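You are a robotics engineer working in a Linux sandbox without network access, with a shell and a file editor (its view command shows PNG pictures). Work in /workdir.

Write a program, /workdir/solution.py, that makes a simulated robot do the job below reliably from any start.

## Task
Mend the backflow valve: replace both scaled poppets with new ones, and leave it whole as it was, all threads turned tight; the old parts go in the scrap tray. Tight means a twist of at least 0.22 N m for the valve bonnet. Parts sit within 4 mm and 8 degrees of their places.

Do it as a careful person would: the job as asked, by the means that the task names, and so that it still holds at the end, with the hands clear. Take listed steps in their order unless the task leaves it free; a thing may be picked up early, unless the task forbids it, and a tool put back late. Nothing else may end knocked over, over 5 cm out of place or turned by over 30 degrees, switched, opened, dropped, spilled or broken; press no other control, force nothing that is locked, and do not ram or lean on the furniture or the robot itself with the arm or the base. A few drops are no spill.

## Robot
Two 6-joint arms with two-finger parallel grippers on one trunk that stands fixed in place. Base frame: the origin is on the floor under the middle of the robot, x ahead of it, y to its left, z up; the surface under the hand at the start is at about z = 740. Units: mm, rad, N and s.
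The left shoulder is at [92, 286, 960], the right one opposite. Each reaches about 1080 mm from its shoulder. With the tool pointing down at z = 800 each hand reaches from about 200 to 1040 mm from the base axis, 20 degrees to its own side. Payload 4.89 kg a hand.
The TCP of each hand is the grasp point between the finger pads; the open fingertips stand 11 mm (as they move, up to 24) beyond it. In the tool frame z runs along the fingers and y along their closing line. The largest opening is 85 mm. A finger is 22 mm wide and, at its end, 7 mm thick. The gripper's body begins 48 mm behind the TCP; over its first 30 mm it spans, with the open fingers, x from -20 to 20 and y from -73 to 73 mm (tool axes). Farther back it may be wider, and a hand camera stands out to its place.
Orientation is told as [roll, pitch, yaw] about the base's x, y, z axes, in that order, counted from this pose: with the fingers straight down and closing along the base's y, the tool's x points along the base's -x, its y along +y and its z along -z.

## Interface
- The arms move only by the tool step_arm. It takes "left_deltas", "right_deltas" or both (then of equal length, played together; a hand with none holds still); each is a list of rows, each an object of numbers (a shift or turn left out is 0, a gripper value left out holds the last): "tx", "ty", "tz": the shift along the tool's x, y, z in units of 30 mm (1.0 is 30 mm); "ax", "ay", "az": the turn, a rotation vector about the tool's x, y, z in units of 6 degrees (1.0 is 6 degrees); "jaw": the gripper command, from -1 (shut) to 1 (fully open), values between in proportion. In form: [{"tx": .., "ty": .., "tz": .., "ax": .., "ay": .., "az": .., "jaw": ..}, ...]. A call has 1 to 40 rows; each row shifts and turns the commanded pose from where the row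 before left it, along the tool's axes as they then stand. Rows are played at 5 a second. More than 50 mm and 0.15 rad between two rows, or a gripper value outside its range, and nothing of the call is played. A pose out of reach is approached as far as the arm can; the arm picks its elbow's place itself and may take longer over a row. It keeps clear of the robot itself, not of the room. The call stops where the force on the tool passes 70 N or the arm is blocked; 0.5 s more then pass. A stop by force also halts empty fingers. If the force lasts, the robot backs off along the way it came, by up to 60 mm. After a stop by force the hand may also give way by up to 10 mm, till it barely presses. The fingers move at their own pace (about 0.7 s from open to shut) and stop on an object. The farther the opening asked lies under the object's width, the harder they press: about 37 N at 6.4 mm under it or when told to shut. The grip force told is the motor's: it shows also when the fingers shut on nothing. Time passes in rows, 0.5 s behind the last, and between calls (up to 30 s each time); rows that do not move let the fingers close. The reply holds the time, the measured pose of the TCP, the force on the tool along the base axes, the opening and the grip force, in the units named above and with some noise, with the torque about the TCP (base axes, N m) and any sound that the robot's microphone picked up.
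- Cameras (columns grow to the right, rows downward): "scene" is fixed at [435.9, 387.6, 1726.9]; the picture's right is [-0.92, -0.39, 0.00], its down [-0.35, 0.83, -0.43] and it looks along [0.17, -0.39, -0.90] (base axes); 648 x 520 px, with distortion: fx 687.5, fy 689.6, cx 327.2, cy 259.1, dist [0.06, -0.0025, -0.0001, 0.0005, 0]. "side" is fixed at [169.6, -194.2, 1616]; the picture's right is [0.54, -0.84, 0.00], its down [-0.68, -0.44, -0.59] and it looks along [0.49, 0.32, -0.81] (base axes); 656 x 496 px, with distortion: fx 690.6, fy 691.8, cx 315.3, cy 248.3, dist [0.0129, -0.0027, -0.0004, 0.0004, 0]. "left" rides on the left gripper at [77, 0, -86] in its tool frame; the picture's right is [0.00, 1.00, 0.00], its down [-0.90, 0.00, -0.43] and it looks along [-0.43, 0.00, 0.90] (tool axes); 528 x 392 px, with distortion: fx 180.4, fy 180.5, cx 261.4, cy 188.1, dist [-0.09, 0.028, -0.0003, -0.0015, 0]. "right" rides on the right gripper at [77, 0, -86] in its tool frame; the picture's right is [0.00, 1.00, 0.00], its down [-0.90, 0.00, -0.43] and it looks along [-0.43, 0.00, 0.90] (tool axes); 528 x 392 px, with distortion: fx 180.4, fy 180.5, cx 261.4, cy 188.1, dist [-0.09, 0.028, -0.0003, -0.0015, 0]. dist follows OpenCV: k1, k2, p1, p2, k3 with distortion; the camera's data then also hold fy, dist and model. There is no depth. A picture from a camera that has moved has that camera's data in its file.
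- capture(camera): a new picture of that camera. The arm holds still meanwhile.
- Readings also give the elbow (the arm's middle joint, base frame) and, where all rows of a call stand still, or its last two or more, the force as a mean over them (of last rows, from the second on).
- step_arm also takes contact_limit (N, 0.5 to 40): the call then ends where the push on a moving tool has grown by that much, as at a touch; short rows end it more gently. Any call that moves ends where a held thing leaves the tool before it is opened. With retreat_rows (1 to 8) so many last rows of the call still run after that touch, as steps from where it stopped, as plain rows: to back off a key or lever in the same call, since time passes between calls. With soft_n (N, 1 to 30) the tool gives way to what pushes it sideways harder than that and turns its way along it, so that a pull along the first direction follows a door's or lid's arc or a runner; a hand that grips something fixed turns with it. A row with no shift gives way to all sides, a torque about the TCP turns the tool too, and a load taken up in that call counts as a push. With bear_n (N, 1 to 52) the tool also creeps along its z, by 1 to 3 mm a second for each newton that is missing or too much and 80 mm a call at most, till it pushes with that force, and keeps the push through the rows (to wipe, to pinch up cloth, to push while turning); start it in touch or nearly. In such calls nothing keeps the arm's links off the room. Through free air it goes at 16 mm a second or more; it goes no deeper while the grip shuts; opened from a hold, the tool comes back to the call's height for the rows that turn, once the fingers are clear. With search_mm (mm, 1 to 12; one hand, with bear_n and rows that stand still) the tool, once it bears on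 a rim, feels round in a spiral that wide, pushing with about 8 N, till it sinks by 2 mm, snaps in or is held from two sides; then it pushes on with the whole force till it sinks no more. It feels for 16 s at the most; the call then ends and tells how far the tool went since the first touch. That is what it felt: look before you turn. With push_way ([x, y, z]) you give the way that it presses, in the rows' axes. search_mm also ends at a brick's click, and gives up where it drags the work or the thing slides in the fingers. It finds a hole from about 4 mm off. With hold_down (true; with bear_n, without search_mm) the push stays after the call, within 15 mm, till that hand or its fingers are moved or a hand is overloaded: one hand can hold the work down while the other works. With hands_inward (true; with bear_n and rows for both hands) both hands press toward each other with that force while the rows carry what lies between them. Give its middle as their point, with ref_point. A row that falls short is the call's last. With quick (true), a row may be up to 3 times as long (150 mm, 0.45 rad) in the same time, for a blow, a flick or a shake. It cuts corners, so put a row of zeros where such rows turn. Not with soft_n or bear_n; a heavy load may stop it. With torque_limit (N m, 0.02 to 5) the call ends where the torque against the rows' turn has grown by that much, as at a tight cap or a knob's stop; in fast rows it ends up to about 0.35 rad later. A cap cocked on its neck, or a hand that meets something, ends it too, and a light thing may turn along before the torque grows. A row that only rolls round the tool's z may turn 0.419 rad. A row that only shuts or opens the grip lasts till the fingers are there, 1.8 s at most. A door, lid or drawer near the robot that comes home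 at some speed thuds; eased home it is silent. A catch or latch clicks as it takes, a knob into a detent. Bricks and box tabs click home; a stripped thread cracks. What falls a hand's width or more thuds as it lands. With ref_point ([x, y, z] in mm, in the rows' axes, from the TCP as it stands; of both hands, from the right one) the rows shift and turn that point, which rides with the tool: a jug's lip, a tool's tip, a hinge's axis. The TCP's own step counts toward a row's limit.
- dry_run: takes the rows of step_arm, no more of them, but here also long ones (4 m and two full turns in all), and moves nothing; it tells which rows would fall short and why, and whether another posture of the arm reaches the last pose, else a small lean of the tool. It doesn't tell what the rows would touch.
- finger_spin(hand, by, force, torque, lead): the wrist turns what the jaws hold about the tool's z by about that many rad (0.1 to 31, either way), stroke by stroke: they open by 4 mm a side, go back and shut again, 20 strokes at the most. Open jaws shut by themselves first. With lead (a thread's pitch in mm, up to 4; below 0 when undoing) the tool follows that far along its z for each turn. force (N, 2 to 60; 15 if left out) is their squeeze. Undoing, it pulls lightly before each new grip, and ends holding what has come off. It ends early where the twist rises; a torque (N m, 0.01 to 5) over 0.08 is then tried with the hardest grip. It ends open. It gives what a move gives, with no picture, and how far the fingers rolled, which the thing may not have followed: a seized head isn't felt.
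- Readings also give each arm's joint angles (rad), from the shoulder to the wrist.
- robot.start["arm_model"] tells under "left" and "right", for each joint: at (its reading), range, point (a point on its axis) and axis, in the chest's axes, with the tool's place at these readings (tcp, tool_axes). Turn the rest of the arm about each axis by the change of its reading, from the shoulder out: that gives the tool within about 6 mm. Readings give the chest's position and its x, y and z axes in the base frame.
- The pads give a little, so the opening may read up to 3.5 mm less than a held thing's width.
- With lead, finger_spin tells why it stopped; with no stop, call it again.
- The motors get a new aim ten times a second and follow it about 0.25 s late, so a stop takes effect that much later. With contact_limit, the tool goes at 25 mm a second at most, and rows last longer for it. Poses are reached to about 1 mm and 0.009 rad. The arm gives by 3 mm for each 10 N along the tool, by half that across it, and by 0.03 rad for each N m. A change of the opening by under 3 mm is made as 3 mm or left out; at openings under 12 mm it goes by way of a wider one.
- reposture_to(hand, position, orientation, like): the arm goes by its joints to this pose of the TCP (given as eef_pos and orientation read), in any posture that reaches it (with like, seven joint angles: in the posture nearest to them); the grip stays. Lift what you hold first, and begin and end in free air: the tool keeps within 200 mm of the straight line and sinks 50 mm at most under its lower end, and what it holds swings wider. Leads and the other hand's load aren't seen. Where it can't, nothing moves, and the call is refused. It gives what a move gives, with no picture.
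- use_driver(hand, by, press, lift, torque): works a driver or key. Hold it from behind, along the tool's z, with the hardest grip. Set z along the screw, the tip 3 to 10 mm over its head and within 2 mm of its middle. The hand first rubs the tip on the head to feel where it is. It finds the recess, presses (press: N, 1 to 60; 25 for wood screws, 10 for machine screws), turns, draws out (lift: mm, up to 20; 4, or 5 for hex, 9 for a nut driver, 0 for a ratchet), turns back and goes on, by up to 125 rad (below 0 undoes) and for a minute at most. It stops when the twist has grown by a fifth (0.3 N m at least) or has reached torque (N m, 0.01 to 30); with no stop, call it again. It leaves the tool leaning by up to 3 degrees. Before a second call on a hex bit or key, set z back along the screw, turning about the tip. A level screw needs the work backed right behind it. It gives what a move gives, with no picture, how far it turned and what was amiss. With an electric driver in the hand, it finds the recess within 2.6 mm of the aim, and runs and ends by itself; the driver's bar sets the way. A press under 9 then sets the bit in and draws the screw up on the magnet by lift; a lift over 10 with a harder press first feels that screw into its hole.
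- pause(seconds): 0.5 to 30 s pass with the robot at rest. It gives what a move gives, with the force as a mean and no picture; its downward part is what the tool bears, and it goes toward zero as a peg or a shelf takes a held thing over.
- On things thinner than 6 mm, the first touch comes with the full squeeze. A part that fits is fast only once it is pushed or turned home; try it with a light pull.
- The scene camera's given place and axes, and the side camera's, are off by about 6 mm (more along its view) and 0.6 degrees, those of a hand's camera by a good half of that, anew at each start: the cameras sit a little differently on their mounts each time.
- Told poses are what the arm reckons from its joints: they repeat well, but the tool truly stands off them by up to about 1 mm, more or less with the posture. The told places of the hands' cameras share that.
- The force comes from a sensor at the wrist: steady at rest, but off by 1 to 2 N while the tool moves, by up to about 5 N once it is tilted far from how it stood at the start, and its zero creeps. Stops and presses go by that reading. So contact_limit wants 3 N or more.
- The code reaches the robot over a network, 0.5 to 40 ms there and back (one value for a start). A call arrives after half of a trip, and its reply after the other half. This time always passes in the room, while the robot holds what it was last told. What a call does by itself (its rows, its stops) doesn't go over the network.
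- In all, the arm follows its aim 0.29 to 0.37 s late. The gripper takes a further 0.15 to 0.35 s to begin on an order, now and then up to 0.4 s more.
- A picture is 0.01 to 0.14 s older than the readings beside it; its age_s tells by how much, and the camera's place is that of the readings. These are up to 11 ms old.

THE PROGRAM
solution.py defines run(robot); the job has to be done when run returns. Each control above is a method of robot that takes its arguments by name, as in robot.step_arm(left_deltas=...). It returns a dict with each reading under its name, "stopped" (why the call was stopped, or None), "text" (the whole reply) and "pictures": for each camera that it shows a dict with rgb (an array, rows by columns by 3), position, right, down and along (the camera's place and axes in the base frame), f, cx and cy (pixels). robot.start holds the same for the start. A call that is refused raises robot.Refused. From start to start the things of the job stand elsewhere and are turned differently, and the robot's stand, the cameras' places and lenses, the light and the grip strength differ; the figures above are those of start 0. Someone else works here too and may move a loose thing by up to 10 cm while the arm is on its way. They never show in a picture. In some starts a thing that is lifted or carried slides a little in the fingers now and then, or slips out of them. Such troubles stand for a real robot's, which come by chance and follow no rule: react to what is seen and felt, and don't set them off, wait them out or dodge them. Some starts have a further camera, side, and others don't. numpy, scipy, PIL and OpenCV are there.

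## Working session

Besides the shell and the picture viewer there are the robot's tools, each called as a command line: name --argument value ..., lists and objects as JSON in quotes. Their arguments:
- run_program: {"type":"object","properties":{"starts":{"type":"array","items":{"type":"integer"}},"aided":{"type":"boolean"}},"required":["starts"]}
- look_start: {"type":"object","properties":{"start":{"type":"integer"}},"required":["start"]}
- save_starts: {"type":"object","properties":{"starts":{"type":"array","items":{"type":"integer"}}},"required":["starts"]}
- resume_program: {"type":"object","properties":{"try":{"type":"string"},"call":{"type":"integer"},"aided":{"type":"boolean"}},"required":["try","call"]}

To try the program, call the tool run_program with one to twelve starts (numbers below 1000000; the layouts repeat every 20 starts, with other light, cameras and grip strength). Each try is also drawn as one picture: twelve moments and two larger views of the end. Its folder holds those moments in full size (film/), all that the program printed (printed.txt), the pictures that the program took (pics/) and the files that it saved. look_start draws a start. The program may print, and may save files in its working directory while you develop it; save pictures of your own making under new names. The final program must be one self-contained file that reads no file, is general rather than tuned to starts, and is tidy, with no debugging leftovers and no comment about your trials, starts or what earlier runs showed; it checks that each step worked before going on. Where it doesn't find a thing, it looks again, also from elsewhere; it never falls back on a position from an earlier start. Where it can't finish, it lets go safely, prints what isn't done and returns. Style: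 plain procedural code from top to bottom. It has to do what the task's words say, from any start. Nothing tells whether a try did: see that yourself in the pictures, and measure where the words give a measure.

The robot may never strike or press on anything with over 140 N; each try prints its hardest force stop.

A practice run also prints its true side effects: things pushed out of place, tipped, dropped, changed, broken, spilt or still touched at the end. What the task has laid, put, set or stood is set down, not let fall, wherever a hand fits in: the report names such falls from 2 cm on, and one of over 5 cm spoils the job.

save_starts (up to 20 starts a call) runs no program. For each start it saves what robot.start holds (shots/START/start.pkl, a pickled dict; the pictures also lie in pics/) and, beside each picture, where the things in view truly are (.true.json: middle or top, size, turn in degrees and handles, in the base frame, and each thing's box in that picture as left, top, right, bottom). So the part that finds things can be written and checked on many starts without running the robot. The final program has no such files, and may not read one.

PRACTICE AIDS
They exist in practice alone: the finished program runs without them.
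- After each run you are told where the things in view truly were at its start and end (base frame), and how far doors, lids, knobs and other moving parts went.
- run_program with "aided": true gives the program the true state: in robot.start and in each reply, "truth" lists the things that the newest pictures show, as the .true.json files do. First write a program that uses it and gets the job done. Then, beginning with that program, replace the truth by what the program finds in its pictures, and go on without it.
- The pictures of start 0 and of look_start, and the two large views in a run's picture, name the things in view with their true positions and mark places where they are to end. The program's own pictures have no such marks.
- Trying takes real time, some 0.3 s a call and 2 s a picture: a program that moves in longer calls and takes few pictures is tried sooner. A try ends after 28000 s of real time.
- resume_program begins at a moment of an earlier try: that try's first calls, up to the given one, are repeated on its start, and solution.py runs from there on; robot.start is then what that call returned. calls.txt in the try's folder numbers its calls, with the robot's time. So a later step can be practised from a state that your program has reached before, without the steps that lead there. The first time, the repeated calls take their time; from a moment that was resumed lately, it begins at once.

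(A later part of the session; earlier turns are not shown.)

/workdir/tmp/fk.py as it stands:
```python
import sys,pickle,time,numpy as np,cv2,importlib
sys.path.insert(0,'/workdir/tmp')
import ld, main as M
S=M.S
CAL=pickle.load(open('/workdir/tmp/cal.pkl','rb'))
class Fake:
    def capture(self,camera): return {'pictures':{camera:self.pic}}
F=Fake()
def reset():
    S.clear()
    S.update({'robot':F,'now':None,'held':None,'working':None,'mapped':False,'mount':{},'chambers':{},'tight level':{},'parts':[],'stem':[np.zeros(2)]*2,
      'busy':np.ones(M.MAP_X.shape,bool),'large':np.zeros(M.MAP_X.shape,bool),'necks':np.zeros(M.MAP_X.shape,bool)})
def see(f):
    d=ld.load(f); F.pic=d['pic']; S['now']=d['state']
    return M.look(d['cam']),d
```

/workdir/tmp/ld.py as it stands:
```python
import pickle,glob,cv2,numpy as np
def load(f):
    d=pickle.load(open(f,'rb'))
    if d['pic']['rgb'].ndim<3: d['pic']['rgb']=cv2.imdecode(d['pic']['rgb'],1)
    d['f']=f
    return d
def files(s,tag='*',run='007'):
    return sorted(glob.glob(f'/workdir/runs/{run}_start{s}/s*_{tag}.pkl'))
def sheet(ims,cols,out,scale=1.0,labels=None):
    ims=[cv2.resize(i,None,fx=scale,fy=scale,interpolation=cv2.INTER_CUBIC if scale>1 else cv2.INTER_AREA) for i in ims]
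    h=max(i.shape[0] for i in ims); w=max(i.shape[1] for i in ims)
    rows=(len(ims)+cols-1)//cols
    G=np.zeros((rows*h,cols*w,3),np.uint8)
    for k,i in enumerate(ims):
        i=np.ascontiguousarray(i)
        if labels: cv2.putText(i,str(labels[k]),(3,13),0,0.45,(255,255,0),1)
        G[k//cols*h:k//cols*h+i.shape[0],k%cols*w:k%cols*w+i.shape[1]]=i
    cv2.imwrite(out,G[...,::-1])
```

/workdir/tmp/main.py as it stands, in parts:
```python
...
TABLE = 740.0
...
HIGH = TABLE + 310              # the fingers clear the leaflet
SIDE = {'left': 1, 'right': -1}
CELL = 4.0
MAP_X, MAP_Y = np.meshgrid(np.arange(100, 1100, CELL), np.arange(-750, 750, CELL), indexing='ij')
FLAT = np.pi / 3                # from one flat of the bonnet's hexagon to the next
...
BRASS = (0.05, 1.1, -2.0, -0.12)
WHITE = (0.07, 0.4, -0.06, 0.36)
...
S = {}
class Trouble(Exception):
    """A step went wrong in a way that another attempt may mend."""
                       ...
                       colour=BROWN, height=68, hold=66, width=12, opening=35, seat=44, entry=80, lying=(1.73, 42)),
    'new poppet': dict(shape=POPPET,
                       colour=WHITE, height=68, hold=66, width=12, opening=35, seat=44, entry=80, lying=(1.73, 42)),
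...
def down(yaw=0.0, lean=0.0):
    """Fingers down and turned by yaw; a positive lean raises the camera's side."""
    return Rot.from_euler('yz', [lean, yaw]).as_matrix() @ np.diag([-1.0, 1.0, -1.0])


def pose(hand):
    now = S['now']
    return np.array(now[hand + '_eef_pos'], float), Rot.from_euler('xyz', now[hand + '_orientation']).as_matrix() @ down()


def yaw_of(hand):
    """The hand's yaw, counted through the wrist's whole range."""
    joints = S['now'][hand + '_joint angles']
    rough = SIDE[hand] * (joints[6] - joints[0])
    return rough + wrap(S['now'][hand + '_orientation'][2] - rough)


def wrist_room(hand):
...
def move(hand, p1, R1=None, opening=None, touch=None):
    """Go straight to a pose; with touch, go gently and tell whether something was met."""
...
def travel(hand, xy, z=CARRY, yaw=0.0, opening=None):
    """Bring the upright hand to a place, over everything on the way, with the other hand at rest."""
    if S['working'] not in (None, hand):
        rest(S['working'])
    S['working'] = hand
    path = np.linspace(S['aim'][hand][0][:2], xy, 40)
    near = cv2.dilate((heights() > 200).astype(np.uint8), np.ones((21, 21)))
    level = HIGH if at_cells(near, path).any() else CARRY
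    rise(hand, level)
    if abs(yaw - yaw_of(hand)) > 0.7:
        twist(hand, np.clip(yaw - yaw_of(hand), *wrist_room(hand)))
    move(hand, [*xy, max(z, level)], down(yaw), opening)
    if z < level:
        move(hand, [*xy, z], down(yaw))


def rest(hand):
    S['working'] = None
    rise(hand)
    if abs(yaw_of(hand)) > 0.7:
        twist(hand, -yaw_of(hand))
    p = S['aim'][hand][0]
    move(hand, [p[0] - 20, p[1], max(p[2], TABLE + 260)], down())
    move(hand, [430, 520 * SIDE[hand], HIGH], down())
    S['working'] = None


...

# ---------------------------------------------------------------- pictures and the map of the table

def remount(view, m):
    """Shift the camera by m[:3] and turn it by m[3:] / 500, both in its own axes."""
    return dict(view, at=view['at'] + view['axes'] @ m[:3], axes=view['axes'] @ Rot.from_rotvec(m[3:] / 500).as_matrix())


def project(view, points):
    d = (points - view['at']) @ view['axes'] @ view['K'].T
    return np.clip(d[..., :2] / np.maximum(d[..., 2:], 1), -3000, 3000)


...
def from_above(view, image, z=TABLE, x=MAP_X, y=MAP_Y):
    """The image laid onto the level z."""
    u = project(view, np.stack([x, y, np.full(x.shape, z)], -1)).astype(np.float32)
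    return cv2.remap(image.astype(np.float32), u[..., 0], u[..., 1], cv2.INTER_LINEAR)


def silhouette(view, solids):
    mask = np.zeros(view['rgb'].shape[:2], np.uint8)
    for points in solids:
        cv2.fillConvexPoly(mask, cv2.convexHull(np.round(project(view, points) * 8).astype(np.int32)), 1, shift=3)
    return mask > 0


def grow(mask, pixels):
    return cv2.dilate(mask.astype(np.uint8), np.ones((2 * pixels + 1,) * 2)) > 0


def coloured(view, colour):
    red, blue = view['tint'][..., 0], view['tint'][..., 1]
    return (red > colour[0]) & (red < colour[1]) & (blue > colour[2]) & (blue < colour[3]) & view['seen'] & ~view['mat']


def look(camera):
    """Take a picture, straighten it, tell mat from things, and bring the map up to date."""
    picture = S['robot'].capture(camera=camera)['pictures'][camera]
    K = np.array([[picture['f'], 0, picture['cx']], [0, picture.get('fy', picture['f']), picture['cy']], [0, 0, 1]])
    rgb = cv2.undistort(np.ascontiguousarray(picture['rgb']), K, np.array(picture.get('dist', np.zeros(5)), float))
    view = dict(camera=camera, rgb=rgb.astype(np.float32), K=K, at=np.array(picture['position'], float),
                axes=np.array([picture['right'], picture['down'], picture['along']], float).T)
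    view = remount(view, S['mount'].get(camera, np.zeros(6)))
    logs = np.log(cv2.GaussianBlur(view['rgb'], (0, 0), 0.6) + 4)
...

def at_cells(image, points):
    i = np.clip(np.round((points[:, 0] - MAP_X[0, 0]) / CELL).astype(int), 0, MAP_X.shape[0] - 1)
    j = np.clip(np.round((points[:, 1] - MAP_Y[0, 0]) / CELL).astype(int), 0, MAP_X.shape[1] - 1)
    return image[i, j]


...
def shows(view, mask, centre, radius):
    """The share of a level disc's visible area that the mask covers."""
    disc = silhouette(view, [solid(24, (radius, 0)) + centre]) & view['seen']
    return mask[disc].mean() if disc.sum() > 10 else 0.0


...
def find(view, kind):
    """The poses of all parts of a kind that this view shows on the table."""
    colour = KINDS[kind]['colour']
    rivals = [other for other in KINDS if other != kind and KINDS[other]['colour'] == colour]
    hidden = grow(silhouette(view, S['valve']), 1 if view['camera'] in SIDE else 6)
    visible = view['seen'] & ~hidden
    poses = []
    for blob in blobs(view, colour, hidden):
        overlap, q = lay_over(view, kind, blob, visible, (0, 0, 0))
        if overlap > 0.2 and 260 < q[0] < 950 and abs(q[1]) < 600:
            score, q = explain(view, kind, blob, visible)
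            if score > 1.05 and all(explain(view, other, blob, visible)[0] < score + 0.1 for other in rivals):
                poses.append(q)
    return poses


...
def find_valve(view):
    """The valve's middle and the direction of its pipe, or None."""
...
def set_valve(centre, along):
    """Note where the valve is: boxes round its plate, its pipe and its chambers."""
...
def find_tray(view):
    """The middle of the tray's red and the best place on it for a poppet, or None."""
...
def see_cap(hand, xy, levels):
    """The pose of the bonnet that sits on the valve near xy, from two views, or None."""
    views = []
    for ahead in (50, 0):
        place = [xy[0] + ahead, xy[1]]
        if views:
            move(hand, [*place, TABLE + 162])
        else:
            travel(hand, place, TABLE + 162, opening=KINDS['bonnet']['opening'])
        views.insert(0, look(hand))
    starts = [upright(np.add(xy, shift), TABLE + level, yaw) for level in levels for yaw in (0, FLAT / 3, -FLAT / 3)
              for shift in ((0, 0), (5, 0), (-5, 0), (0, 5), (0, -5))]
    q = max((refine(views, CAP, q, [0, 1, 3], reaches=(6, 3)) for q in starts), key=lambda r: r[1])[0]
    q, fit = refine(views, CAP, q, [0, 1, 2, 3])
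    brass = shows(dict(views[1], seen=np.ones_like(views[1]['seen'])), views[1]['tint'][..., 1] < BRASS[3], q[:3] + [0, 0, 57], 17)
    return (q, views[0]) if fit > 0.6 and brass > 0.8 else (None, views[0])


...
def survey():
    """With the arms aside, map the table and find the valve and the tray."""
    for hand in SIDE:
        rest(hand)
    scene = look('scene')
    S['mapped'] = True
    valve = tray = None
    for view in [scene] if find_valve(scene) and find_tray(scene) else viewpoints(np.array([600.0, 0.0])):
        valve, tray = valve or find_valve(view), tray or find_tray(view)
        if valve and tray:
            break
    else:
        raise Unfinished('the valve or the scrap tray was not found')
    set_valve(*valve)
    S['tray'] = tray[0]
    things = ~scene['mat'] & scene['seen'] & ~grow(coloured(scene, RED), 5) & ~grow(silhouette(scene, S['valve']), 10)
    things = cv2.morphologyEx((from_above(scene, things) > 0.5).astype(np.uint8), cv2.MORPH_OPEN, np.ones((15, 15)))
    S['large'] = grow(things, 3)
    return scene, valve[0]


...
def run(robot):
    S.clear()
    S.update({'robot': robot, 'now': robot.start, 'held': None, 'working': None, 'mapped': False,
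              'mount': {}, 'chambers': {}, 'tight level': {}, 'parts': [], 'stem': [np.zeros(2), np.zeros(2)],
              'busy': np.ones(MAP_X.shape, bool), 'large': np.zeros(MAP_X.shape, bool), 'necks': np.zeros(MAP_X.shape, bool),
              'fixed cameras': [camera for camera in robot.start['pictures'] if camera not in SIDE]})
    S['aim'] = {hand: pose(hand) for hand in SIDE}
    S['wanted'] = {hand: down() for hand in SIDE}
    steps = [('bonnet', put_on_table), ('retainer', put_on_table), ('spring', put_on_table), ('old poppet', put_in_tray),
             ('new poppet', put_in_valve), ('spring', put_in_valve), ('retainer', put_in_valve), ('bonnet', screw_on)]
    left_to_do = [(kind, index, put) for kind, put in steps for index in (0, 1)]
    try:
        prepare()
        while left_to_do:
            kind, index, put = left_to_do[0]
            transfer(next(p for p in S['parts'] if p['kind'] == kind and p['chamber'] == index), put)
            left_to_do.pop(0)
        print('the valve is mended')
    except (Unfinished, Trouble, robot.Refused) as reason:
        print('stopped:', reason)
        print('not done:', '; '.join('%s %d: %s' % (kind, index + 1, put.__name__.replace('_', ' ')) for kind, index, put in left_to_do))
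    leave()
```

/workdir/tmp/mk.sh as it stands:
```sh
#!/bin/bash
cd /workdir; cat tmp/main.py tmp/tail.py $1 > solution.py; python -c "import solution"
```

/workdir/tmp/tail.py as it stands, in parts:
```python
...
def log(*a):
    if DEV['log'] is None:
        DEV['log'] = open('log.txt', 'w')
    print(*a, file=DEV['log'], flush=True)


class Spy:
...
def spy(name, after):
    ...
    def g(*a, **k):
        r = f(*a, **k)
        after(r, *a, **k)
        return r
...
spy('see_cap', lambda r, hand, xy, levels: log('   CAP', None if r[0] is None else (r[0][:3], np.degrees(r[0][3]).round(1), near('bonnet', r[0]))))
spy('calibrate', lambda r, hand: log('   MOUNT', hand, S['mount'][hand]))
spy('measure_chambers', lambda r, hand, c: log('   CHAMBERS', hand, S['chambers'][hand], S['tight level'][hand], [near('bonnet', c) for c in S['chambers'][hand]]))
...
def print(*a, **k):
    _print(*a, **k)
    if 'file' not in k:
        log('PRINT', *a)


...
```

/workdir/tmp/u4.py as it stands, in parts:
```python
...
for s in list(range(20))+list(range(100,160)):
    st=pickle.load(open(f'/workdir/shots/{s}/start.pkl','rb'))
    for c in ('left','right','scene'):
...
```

View /workdir/tmp/c.png

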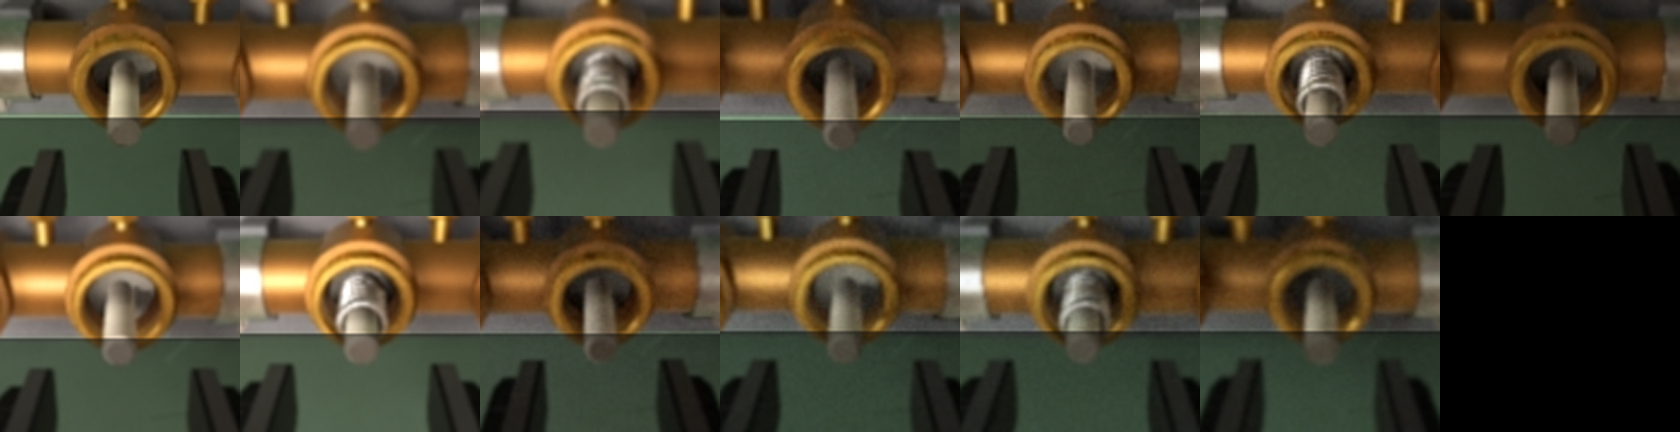

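```bash
cd /workdir/tmp; python - <<'E'
s=open('main.py').read()
old=s[s.index("def look(camera):"):s.index("def at_cells(")]
new='''def add_colours(view):
    """Add each pixel's tint, counted from the mat's, and tell the mat from the things on it."""
    rgb = cv2.GaussianBlur(view['rgb'], (0, 0), 0.6)
    logs = np.log(rgb + 4)
    tint = logs[..., [0, 2]] - logs[..., [1]]
    glare = rgb > 246
    green = (tint.sum(2) < -0.25) & (tint.max(2) < 0.03) & (rgb[..., 1] > 50) & ~glare[..., 1]
    if green.mean() < 0.003:
        raise Trouble('the %s camera does not see the mat' % view['camera'])
    tint -= np.median(tint[green], axis=0)
    glaring_mat = glare[..., 1] & ~glare[..., 0] & ~glare[..., 2] & (np.abs(tint[..., 0] - tint[..., 1]) < 0.12)
    tint[glare.any(2) & (rgb.min(2) > 200)] = np.mean(WHITE[:2]), np.mean(WHITE[2:])
    tint[glaring_mat] = 0
    mat = np.median(rgb[green], axis=0)
    shade = (view['rgb'] @ mat / (mat @ mat))[..., None] * mat
    view.update(tint=tint, mat=(np.linalg.norm(tint, axis=2) < 0.11) & (rgb[..., 1] > 36),
                ink=2 * (view['rgb'] - 0.6 * shade))    # for edges: shadows count for less than colours


def past_fingers(view):
    """The pixels of a hand's camera that neither its fingers nor what they hold cover."""
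    hand = view['camera']
    p, R = pose(hand)
    gap = S['now'][hand + '_grip_width'] / 2 - 3
    tips, left, right, palm = project(view, p + np.array([[11, 0, 24], [-11, -gap, 24], [-11, gap, 24], [-11, 0, 0]]) @ R.T).astype(int)
    seen = np.zeros(view['mat'].shape, bool)
    seen[:tips[1] - 8] = seen[:palm[1], left[0]:right[0]] = True
    if S['held'] and S['held']['hand'] == hand:
        seen &= ~grow(silhouette(view, [S['held']['points'] @ R.T + p]), 8)
    return seen


def look(camera):
    """Take a picture, straighten it, and bring the map up to date."""
    picture = S['robot'].capture(camera=camera)['pictures'][camera]
    K = np.array([[picture['f'], 0, picture['cx']], [0, picture.get('fy', picture['f']), picture['cy']], [0, 0, 1]])
    rgb = cv2.undistort(np.ascontiguousarray(picture['rgb']), K, np.array(picture.get('dist', np.zeros(5)), float))
    view = dict(camera=camera, rgb=rgb.astype(np.float32), K=K, at=np.array(picture['position'], float),
                axes=np.array([picture['right'], picture['down'], picture['along']], float).T)
    view = remount(view, S['mount'].get(camera, np.zeros(6)))
    add_colours(view)
    view['seen'] = past_fingers(view) if camera in SIDE else ~grow(rgb.max(2) == 0, 1)
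    if camera in SIDE or not S['mapped']:
        reach = np.hypot(MAP_X - view['at'][0], MAP_Y - view['at'][1]) < 1.3 * (view['at'][2] - TABLE)
        cells = reach & (from_above(view, view['seen']) > 0.99)
        S['busy'][cells] = from_above(view, cv2.medianBlur(view['mat'].astype(np.uint8), 3))[cells] < 0.5
    return view


'''
s=s.replace(old,new)
s=s.replace("""    brass = shows(dict(views[1], seen=np.ones_like(views[1]['seen'])), views[1]['tint'][..., 1] < BRASS[3], q[:3] + [0, 0, 57], 17)
""","""    brass = shows(views[1], coloured(views[1], BRASS), q[:3] + [0, 0, 57], 17)
""")
s=s.replace("""SIDE = {'left': 1, 'right': -1}
""","""SIDE = {'left': 1, 'right': -1}
REST = {'left': (430, 390), 'right': (430, -480)}       # a wall runs along the table's left edge
""")
s=s.replace("move(hand, [430, 520 * SIDE[hand], HIGH], down())","move(hand, [*REST[hand], HIGH], down())")
s=s.replace("""    S['working'] = hand
    path =""","""    S['working'] = hand
    xy = np.array([xy[0], min(xy[1], S['leftmost'])])
    path =""")
s=s.replace("260 < q[0] < 950 and abs(q[1]) < 600:","260 < q[0] < 950 and -620 < q[1] < S['leftmost']:")
s=s.replace("""    S['mapped'] = True
    valve = tray""","""    S['mapped'] = True
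    look('left')
    bare = cv2.erode((~S['busy']).astype(np.uint8), np.ones((9, 9))) > 0
    S['leftmost'] = MAP_Y[bare].max(initial=0) - 140      # keeps the forearm off the wall
    valve = tray""")
s=s.replace("'working': None, 'mapped': False,","'working': None, 'mapped': False, 'leftmost': REST['left'][1],")
open('main.py','w').write(s)
s=open('fk.py').read()
s=s.replace("'mapped':False,","'mapped':False,'leftmost':450,")
open('fk.py','w').write(s)
s=open('tail.py').read()
s=s.replace("""        return r
    globals()[name] = g""","""        return r
    g.__name__ = name
    globals()[name] = g""")
s=s.replace("spy('calibrate',","spy('survey', lambda r: log('   SURVEY', r[1], S['tray'], S['leftmost']))\nspy('calibrate',")
open('tail.py','w').write(s)
E
cat > u6.py <<'E'
from fk import *
ims=[]
for s in list(range(20))+list(range(100,160)):
    st=pickle.load(open(f'/workdir/shots/{s}/start.pkl','rb'))
    import json
    tr=json.load(open(f'/workdir/shots/{s}/pics/000_scene.true.json'))
    reset(); S['now']=st; V={}
    for c in ('scene','left','right'):
        F.pic=st['pictures'][c]; V[c]=M.look(c); S['mapped']=True
    bare = cv2.erode((~S['busy']).astype(np.uint8), np.ones((9, 9))) > 0
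    val={c:M.find_valve(v) for c,v in V.items()}
    ty={c:M.find_tray(v) for c,v in V.items()}
    v0=val['right'] or val['left'] or val['scene']
    if v0: M.set_valve(*v0)
    pp={c:[int(q[4]==0) for q in M.find(v,'new poppet')] for c,v in V.items()} if v0 else None
    print(s,'edge-valve',M.MAP_Y[bare].max()-round(v0[0][1]) if v0 else None,'valve',''.join(c[0] if val[c] else '-' for c in V),'tray',''.join(c[0] if ty[c] else '-' for c in V),*pp.values())
    if s in (15,127,148,142,113,143):
        for c in ('left','right'):
            v=V[c]; im=v['rgb'].astype(np.uint8).copy(); o=np.zeros_like(im)
            for col,k in ((M.BRASS,(255,160,0)),(M.WHITE,(255,255,255)),(M.RED,(255,0,0)),(M.BLUE,(0,0,255))): o[M.coloured(v,col)]=k
            o[v['mat']&v['seen']]=(0,110,0); ims.append(o[:290])
ld.sheet(ims,4,'c.png',0.75)
E
python u6.py | column -c 200
```

```text
bash: column: command not found
```

View /workdir/tmp/c.png

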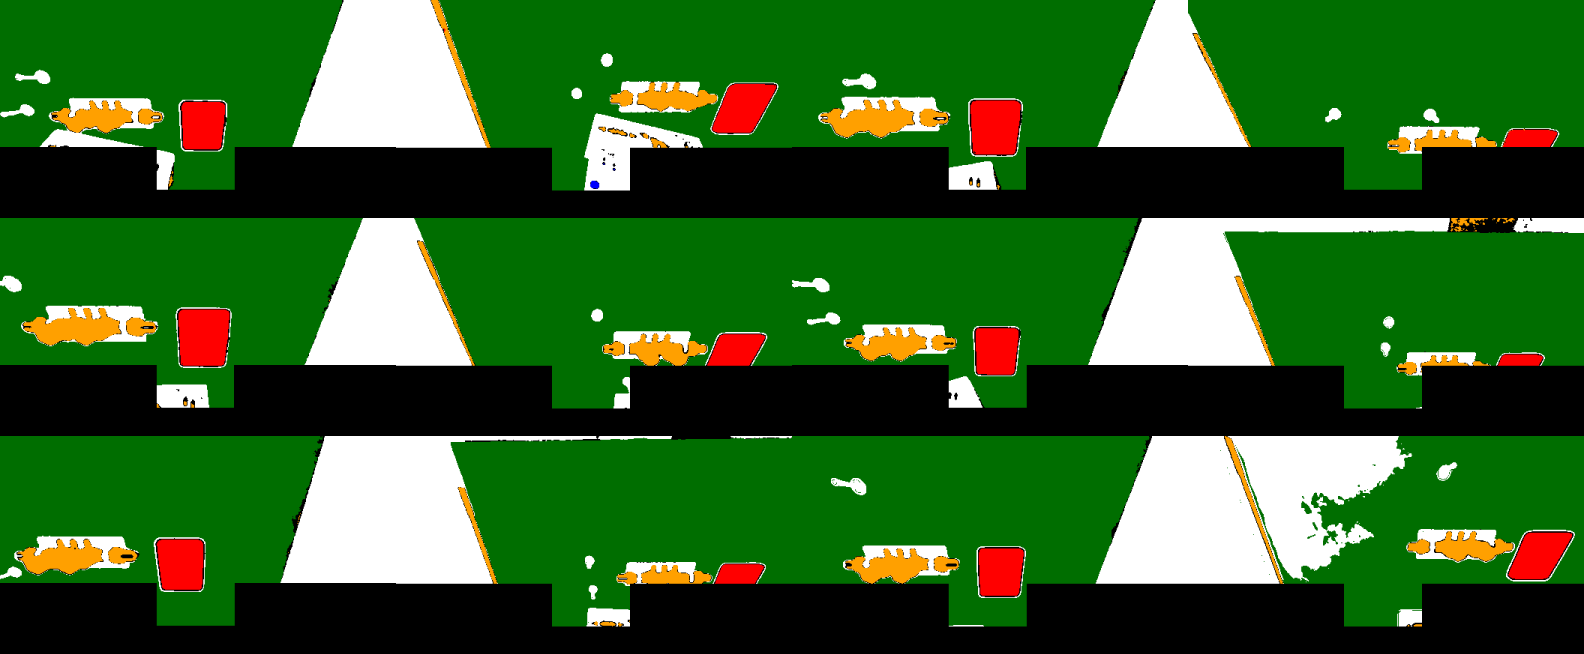

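```bash
cd /workdir/tmp; python u6.py | sed 's/edge-valve/e/; s/valve/v/; s/tray/t/; s/, //g' | paste - - - | cut -c1-170; ./mk.sh
```

```text
0 e 637.0 v slr t -lr [11] [] [11]	1 e 614.0 v slr t sl- [1] [11] [11]	2 e 634.0 v sl- t sl- [11] [01] [11]
3 e 627.0 v s-- t sl- [11] [1] [11]	4 e 616.0 v slr t sl- [11] [] [11]	5 e 628.0 v slr t slr [11] [1] [1]
6 e 617.0 v -l- t sl- [011] [11] [11]	7 e 618.0 v -lr t slr [11] [1] [1]	8 e 621.0 v -lr t slr [11] [1] [11]
9 e 627.0 v slr t slr [11] [] [1]	10 e 644.0 v sl- t sl- [11] [1] [11]	11 e 619.0 v slr t slr [11] [1] [11]
12 e 628.0 v slr t slr [11] [11] [11]	13 e 621.0 v slr t -lr [11] [11] [11]	14 e 614.0 v slr t slr [110] [11] [11]
15 e 608.0 v slr t slr [11] [11] [11]	16 e 621.0 v s-- t sl- [11] [1] [11]	17 e 618.0 v slr t slr [11] [110] [11]
18 e 610.0 v slr t slr [1] [11] [11]	19 e 620.0 v s-r t slr [11] [11] [11]	100 e 604.0 v slr t slr [] [1] [011]
101 e 1247.0 v s-r t slr [11] [1] [11]	102 e 639.0 v sl- t sl- [11] [11] [11]	103 e 619.0 v slr t slr [11] [1] [11]
104 e 607.0 v slr t slr [1] [] [11]	105 e 628.0 v s-r t slr [11] [1] [1]	106 e 627.0 v sl- t sl- [11] [11] [11]
107 e 614.0 v slr t slr [11] [1] [11]	108 e 623.0 v slr t sl- [11] [0] [1]	109 e 608.0 v -lr t slr [11] [] []
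110 e 626.0 v sl- t sl- [] [] [110]	111 e 607.0 v slr t slr [11] [1] [11]	112 e 623.0 v slr t -lr [11] [1] [11]
113 e 616.0 v slr t slr [1] [1] [11]	114 e 632.0 v s-r t slr [11] [11] [11]	115 e 624.0 v slr t sl- [11] [11] [11]
116 e 618.0 v slr t sl- [11] [10] [111]	117 e 612.0 v slr t slr [11] [110] [11]	118 e 622.0 v slr t slr [1] [1] [11]
119 e 618.0 v s-r t slr [11] [11] [11]	120 e 609.0 v slr t slr [1] [1] [11]	121 e 621.0 v slr t slr [11] [1] [11]
122 e 606.0 v s-r t slr [11] [110] [11]	123 e 610.0 v slr t slr [11] [10] [11]	124 e 644.0 v slr t slr [11] [11] [11]
125 e 616.0 v slr t -lr [1] [1] [1]	126 e 630.0 v slr t slr [11] [11] [11]	127 e 632.0 v slr t slr [11] [1] [10]
128 e 635.0 v slr t slr [11] [1] [10]	129 e 616.0 v slr t slr [11] [01] []	130 e 644.0 v s-r t sl- [1] [1] [11]
131 e 626.0 v slr t slr [1] [1] [110]	132 e 633.0 v slr t slr [11] [10] [11]	133 e 610.0 v slr t slr [1] [1] [110]
134 e 626.0 v sl- t sl- [11] [11] [11]	135 e 615.0 v slr t slr [11] [11] [11]	136 e 637.0 v s-r t slr [1] [1] [11]
137 e 612.0 v -lr t slr [11] [11] [11]	138 e 627.0 v -lr t slr [1] [1] [11]	139 e 629.0 v slr t slr [11] [11] [11]
140 e 622.0 v slr t slr [1] [0] [1]	141 e 1243.0 v slr t slr [11] [1] [111]	142 e 652.0 v slr t sl- [1] [11] [11]
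143 e 625.0 v slr t slr [11] [1] [11]	144 e 639.0 v slr t slr [11] [00] [11]	145 e 629.0 v sl- t sl- [11] [] [1]
146 e 630.0 v s-r t slr [11] [11] [11]	147 e 615.0 v slr t slr [11] [11] [11]	148 e 622.0 v slr t slr [11] [1] [1]
149 e 587.0 v -lr t sl- [11] [1] []	150 e 632.0 v sl- t sl- [11] [] [110]	151 e 1244.0 v slr t slr [11] [01] [11]
152 e 1261.0 v slr t slr [11] [0] [11]	153 e 615.0 v slr t slr [11] [1] [11]	154 e 614.0 v slr t slr [11] [11] [11]
155 e 610.0 v slr t slr [11] [11] [11]	156 e 612.0 v sl- t sl- [11] [11] [11]	157 e 640.0 v sl- t sl- [1] [11] [11]
158 e 637.0 v slr t slr [1] [1] [11]	159 e 649.0 v s-r t sl- [101] [11] [11]	
```

run_program --starts '[13,14,15,16,17,18,19,148,143,127]' --aided true

```text
start 13: the program ran to its end; ended at 618 s after 431 calls; force stops 0; side effects: none; picture: runs/013_start13/film.png
truly, at the start (base frame, mm): poppet middle [554.0, -64.0, 774.0], turned 124.0 degrees; poppet middle [553.0, -358.0, 774.0], turned -39.0 degrees; valve bonnet middle [645.0, 14.0, 831.0], turned -90.0 degrees; valve bonnet middle [645.0, -64.0, 831.0], turned -90.0 degrees; scrap top [685.0, 275.0, 744.0], turned -90.0 degrees; scrap tray middle [685.0, 275.0, 752.0], turned -90.0 degrees
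truly, at the end (base frame, mm): poppet middle [645.0, 14.0, 818.0], turned 124.0 degrees; poppet middle [645.0, -64.0, 818.0], turned -39.0 degrees; valve bonnet middle [645.0, 14.0, 831.0], turned -152.0 degrees; valve bonnet middle [645.0, -64.0, 831.0], turned -152.0 degrees; scaled poppet middle [692.0, 298.0, 778.0], turned -96.0 degrees; scaled poppet middle [648.0, 254.0, 778.0], turned -90.0 degrees; scrap top [685.0, 275.0, 744.0], turned -90.0 degrees; scrap tray middle [685.0, 275.0, 752.0], turned -90.0 degrees
bonnet 1 is tight at 0.56 N m
bonnet 2 is tight at 0.53 N m
the valve is mended
clock 618.3 cpu 12 pics 86

start 14: the program ran to its end; ended at 687 s after 459 calls; force stops 0; side effects: none; picture: runs/013_start14/film.png
truly, at the start (base frame, mm): poppet middle [545.0, -123.0, 774.0], turned 150.0 degrees; poppet middle [607.0, -163.0, 774.0], turned 69.0 degrees; valve bonnet middle [695.0, -36.0, 831.0], turned -90.0 degrees; valve bonnet middle [695.0, -114.0, 831.0], turned -90.0 degrees; scrap top [735.0, 225.0, 744.0], turned -90.0 degrees; scrap tray middle [735.0, 225.0, 752.0], turned -90.0 degrees
truly, at the end (base frame, mm): poppet middle [695.0, -36.0, 818.0], turned 149.0 degrees; poppet middle [695.0, -114.0, 818.0], turned 69.0 degrees; valve bonnet middle [695.0, -36.0, 831.0], turned -151.0 degrees; valve bonnet middle [695.0, -114.0, 831.0], turned 69.0 degrees; scaled poppet middle [743.0, 246.0, 778.0], turned -90.0 degrees; scaled poppet middle [696.0, 202.0, 778.0], turned -89.0 degrees; scrap top [735.0, 225.0, 744.0], turned -90.0 degrees
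the bonnet does not sit true on its neck
bonnet 1 is tight at 0.57 N m
bonnet 2 is tight at 0.50 N m
the valve is mended
clock 687.2 cpu 13 pics 93

start 15: the program ran to its end; ended at 651 s after 430 calls; force stops 0; side effects: none; picture: runs/013_start15/film.png
truly, at the start (base frame, mm): poppet middle [484.0, -258.0, 774.0], turned 176.0 degrees; poppet middle [583.0, -357.0, 774.0], turned 108.0 degrees; valve bonnet middle [595.0, -36.0, 831.0], turned -90.0 degrees; valve bonnet middle [595.0, -114.0, 831.0], turned -90.0 degrees; scrap top [635.0, 225.0, 744.0], turned -90.0 degrees; scrap tray middle [635.0, 225.0, 752.0], turned -90.0 degrees; leaflet middle [795.0, -108.0, 873.0], turned -103.0 degrees
truly, at the end (base frame, mm): poppet middle [595.0, -36.0, 818.0], turned 176.0 degrees; poppet middle [595.0, -114.0, 818.0], turned 108.0 degrees; valve bonnet middle [595.0, -36.0, 831.0], turned -152.0 degrees; valve bonnet middle [595.0, -114.0, 831.0], turned -152.0 degrees; scaled poppet middle [643.0, 242.0, 778.0], turned -90.0 degrees; scaled poppet middle [595.0, 202.0, 778.0], turned -91.0 degrees; scrap top [635.0, 225.0, 744.0], turned -90.0 degrees; scrap tray middle [635.0, 225.0, 752.0], turned -90.0 degrees
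bonnet 1 is tight at 0.54 N m
bonnet 2 is tight at 0.54 N m
the valve is mended
clock 650.8 cpu 12 pics 86

start 16: the program ran to its end; ended at 657 s after 429 calls; force stops 0; side effects: none; picture: runs/013_start16/film.png
truly, at the start (base frame, mm): poppet middle [626.0, -110.0, 774.0], turned 77.0 degrees; poppet middle [766.0, -305.0, 774.0], turned 79.0 degrees; valve bonnet middle [745.0, -36.0, 831.0], turned -90.0 degrees; valve bonnet middle [745.0, -114.0, 831.0], turned -90.0 degrees; scrap top [785.0, 225.0, 744.0], turned -90.0 degrees; scrap tray middle [785.0, 225.0, 752.0], turned -90.0 degrees
truly, at the end (base frame, mm): poppet middle [744.0, -37.0, 818.0], turned 77.0 degrees; poppet middle [745.0, -114.0, 818.0], turned 79.0 degrees; valve bonnet middle [745.0, -36.0, 831.0], turned -31.0 degrees; valve bonnet middle [745.0, -114.0, 831.0], turned -152.0 degrees; scaled poppet middle [800.0, 237.0, 778.0], turned -90.0 degrees; scaled poppet middle [748.0, 202.0, 778.0], turned -90.0 degrees; scrap top [785.0, 225.0, 744.0], turned -90.0 degrees
bonnet 1 is tight at 0.53 N m
bonnet 2 is tight at 0.59 N m
the valve is mended
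clock 656.8 cpu 11 pics 86

start 17: the program ran to its end; ended at 848 s after 559 calls; force stops 1, the hardest at 109 N; side effects: none; picture: runs/013_start17/film.png
truly, at the start (base frame, mm): poppet middle [548.0, -170.0, 774.0], turned -52.0 degrees; poppet middle [512.0, -271.0, 774.0], turned -170.0 degrees; valve bonnet middle [645.0, -36.0, 831.0], turned -90.0 degrees; valve bonnet middle [645.0, -114.0, 831.0], turned -90.0 degrees; scrap top [685.0, 225.0, 744.0], turned -90.0 degrees; scrap tray middle [685.0, 225.0, 752.0], turned -90.0 degrees
truly, at the end (base frame, mm): poppet middle [645.0, -114.0, 818.0], turned -52.0 degrees; valve spring middle [645.0, -36.0, 812.0], turned -90.0 degrees; spring retainer middle [645.0, -35.0, 838.0], turned -90.0 degrees; poppet middle [645.0, -36.0, 818.0], turned -170.0 degrees; valve bonnet middle [497.0, 59.0, 769.0], turned -90.0 degrees; valve bonnet middle [645.0, -114.0, 837.0], turned 149.0 degrees; scaled poppet middle [688.0, 251.0, 778.0], turned -90.0 degrees; scaled poppet middle [647.0, 203.0, 778.0], turned -89.0 degrees; scrap top [685.0, 225.0, 744.0], turned -90.0 degrees; scrap tray middle [685.0, 225.0, 752.0], turned -90.0 degrees
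the bonnet slipped out of the fingers
the bonnet does not sit true on its neck
the bonnet does not sit true on its neck
the bonnet does not sit true on its neck
the arm was stopped: stopped in row 1 (left hand): the held thing left the tool; the commanded pose is now the measured one
the bonnet does not sit true on its neck
the bonnet does not sit true on its neck
the bonnet does not sit true on its neck
stopped: the bonnet of chamber 1 could not be handled
not done: bonnet 1: screw on; bonnet 2: screw on
clock 847.9 cpu 17 pics 106

start 18: the program ran to its end; ended at 1039 s after 656 calls; force stops 0; side effects: none; picture: runs/013_start18/film.png
truly, at the start (base frame, mm): poppet middle [564.0, -180.0, 774.0], turned -13.0 degrees; poppet middle [665.0, -196.0, 774.0], turned 133.0 degrees; valve bonnet middle [645.0, 14.0, 831.0], turned -90.0 degrees; valve bonnet middle [645.0, -64.0, 831.0], turned -90.0 degrees; scrap top [685.0, 275.0, 744.0], turned -90.0 degrees; scrap tray middle [685.0, 275.0, 752.0], turned -90.0 degrees
truly, at the end (base frame, mm): valve bonnet middle [645.0, 14.0, 831.0], turned -180.0 degrees; valve bonnet middle [645.0, -64.0, 831.0], turned -152.0 degrees; scaled poppet middle [686.0, 298.0, 778.0], turned -90.0 degrees; scaled poppet middle [647.0, 254.0, 778.0], turned -90.0 degrees; scrap top [685.0, 275.0, 744.0], turned -90.0 degrees; scrap tray middle [685.0, 275.0, 752.0], turned -90.0 degrees
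the new poppet did not go home
bonnet 1 is tight at 0.52 N m
the bonnet did not turn home
the bonnet is not on its neck
the bonnet is not on the table
the bonnet does not sit true on its neck
the bonnet did not come down on its neck
the bonnet does not sit true on its neck
bonnet 2 is tight at 0.56 N m
the valve is mended
clock 1039.0 cpu 18 pics 133

start 19: the program ran to its end; ended at 73 s after 64 calls; force stops 0; side effects: none; picture: runs/013_start19/film.png
truly, at the start (base frame, mm): poppet middle [567.0, -37.0, 774.0], turned -105.0 degrees; poppet middle [604.0, -153.0, 774.0], turned 155.0 degrees; valve bonnet middle [695.0, -36.0, 831.0], turned -90.0 degrees; valve bonnet middle [695.0, -114.0, 831.0], turned -90.0 degrees; scrap top [735.0, 225.0, 744.0], turned -90.0 degrees; scrap tray middle [735.0, 225.0, 752.0], turned -90.0 degrees
truly, at the end (base frame, mm): poppet middle [567.0, -37.0, 774.0], turned -105.0 degrees; poppet middle [604.0, -153.0, 774.0], turned 155.0 degrees; valve bonnet middle [695.0, -36.0, 831.0], turned -90.0 degrees; valve bonnet middle [695.0, -114.0, 831.0], turned -90.0 degrees; scrap top [735.0, 225.0, 744.0], turned -90.0 degrees
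stopped: the bonnets were not found
not done: bonnet 1: put on table; bonnet 2: put on table; retainer 1: put on table; retainer 2: put on table; spring 1: put on table; spring 2: put on table; old poppet 1: put in tray; old poppet 2: put in tray; new poppet 1: put in valve; new poppet 2: put in valve; spring 1: put in valve; spring 2: put in valve; retainer 1: put in valve; retainer 2: put in valve; bonnet 1: screw on; bonnet 2: screw on
clock 72.8 cpu 3 pics 22

start 148: the program ran to its end; ended at 34 s after 31 calls; force stops 0; side effects: none; picture: runs/013_start148/film.png
truly, at the start (base frame, mm): poppet middle [773.0, -138.0, 774.0], turned -164.0 degrees; poppet middle [390.0, -152.0, 774.0], turned -143.0 degrees; valve bonnet middle [595.0, -36.0, 831.0], turned -90.0 degrees; valve bonnet middle [595.0, -114.0, 831.0], turned -90.0 degrees; scrap top [635.0, 225.0, 744.0], turned -90.0 degrees; scrap tray middle [635.0, 225.0, 752.0], turned -90.0 degrees
truly, at the end (base frame, mm): poppet middle [773.0, -138.0, 774.0], turned -164.0 degrees; poppet middle [390.0, -152.0, 774.0], turned -143.0 degrees; valve bonnet middle [595.0, -36.0, 831.0], turned -90.0 degrees; valve bonnet middle [595.0, -114.0, 831.0], turned -90.0 degrees; scrap top [635.0, 225.0, 744.0], turned -90.0 degrees; scrap tray middle [635.0, 225.0, 752.0], turned -90.0 degrees
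stopped: the bonnets were not found
not done: bonnet 1: put on table; bonnet 2: put on table; retainer 1: put on table; retainer 2: put on table; spring 1: put on table; spring 2: put on table; old poppet 1: put in tray; old poppet 2: put in tray; new poppet 1: put in valve; new poppet 2: put in valve; spring 1: put in valve; spring 2: put in valve; retainer 1: put in valve; retainer 2: put in valve; bonnet 1: screw on; bonnet 2: screw on
clock 34.0 cpu 1 pics 11

start 143: the program ran to its end; ended at 1006 s after 640 calls; force stops 0; side effects: none; picture: runs/013_start143/film.png
truly, at the start (base frame, mm): poppet middle [760.0, -283.0, 774.0], turned 120.0 degrees; poppet middle [636.0, -297.0, 774.0], turned -94.0 degrees; valve bonnet middle [695.0, 14.0, 831.0], turned -90.0 degrees; valve bonnet middle [695.0, -64.0, 831.0], turned -90.0 degrees; scrap top [735.0, 275.0, 744.0], turned -90.0 degrees; scrap tray middle [735.0, 275.0, 752.0], turned -90.0 degrees
truly, at the end (base frame, mm): poppet middle [695.0, -63.0, 818.0], turned 129.0 degrees; valve spring middle [696.0, 14.0, 812.0], turned -35.0 degrees; spring retainer middle [695.0, 14.0, 838.0], turned -96.0 degrees; poppet middle [695.0, 14.0, 818.0], turned -94.0 degrees; valve bonnet middle [544.0, 110.0, 769.0], turned -90.0 degrees; valve bonnet middle [695.0, -64.0, 837.0], turned -90.0 degrees; scaled poppet middle [756.0, 275.0, 778.0], turned -91.0 degrees; scaled poppet middle [696.0, 254.0, 778.0], turned -90.0 degrees; scrap top [735.0, 275.0, 744.0], turned -90.0 degrees; scrap tray middle [735.0, 275.0, 752.0], turned -90.0 degrees
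the spring slipped out of the fingers
the retainer is no longer where it was
the bonnet does not sit true on its neck
the bonnet does not sit true on its neck
the bonnet does not sit true on its neck
the bonnet does not sit true on its neck
the bonnet does not sit true on its neck
the bonnet does not sit true on its neck
the bonnet does not sit true on its neck
the bonnet does not sit true on its neck
stopped: the bonnet of chamber 1 could not be handled
not done: bonnet 1: screw on; bonnet 2: screw on
clock 1006.0 cpu 18 pics 114

start 127: the program ran to its end; ended at 664 s after 427 calls; force stops 0; side effects: none; picture: runs/013_start127/film.png
truly, at the start (base frame, mm): poppet middle [747.0, -88.0, 774.0], turned 88.0 degrees; poppet middle [492.0, -213.0, 774.0], turned 124.0 degrees; valve bonnet middle [595.0, 14.0, 831.0], turned -90.0 degrees; valve bonnet middle [595.0, -64.0, 831.0], turned -90.0 degrees; scrap top [635.0, 275.0, 744.0], turned -90.0 degrees; scrap tray middle [635.0, 275.0, 752.0], turned -90.0 degrees; leaflet middle [906.0, 83.0, 873.0], turned -89.0 degrees
truly, at the end (base frame, mm): poppet middle [595.0, -64.0, 818.0], turned 88.0 degrees; poppet middle [595.0, 14.0, 818.0], turned 124.0 degrees; valve bonnet middle [595.0, 14.0, 831.0], turned -31.0 degrees; valve bonnet middle [595.0, -64.0, 831.0], turned -151.0 degrees; scaled poppet middle [639.0, 298.0, 778.0], turned -90.0 degrees; scaled poppet middle [596.0, 253.0, 778.0], turned -90.0 degrees; scrap top [635.0, 275.0, 744.0], turned -90.0 degrees; scrap tray middle [635.0, 275.0, 752.0], turned -90.0 degrees
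bonnet 1 is tight at 0.56 N m
bonnet 2 is tight at 0.57 N m
the valve is mended
clock 664.1 cpu 11 pics 86
```

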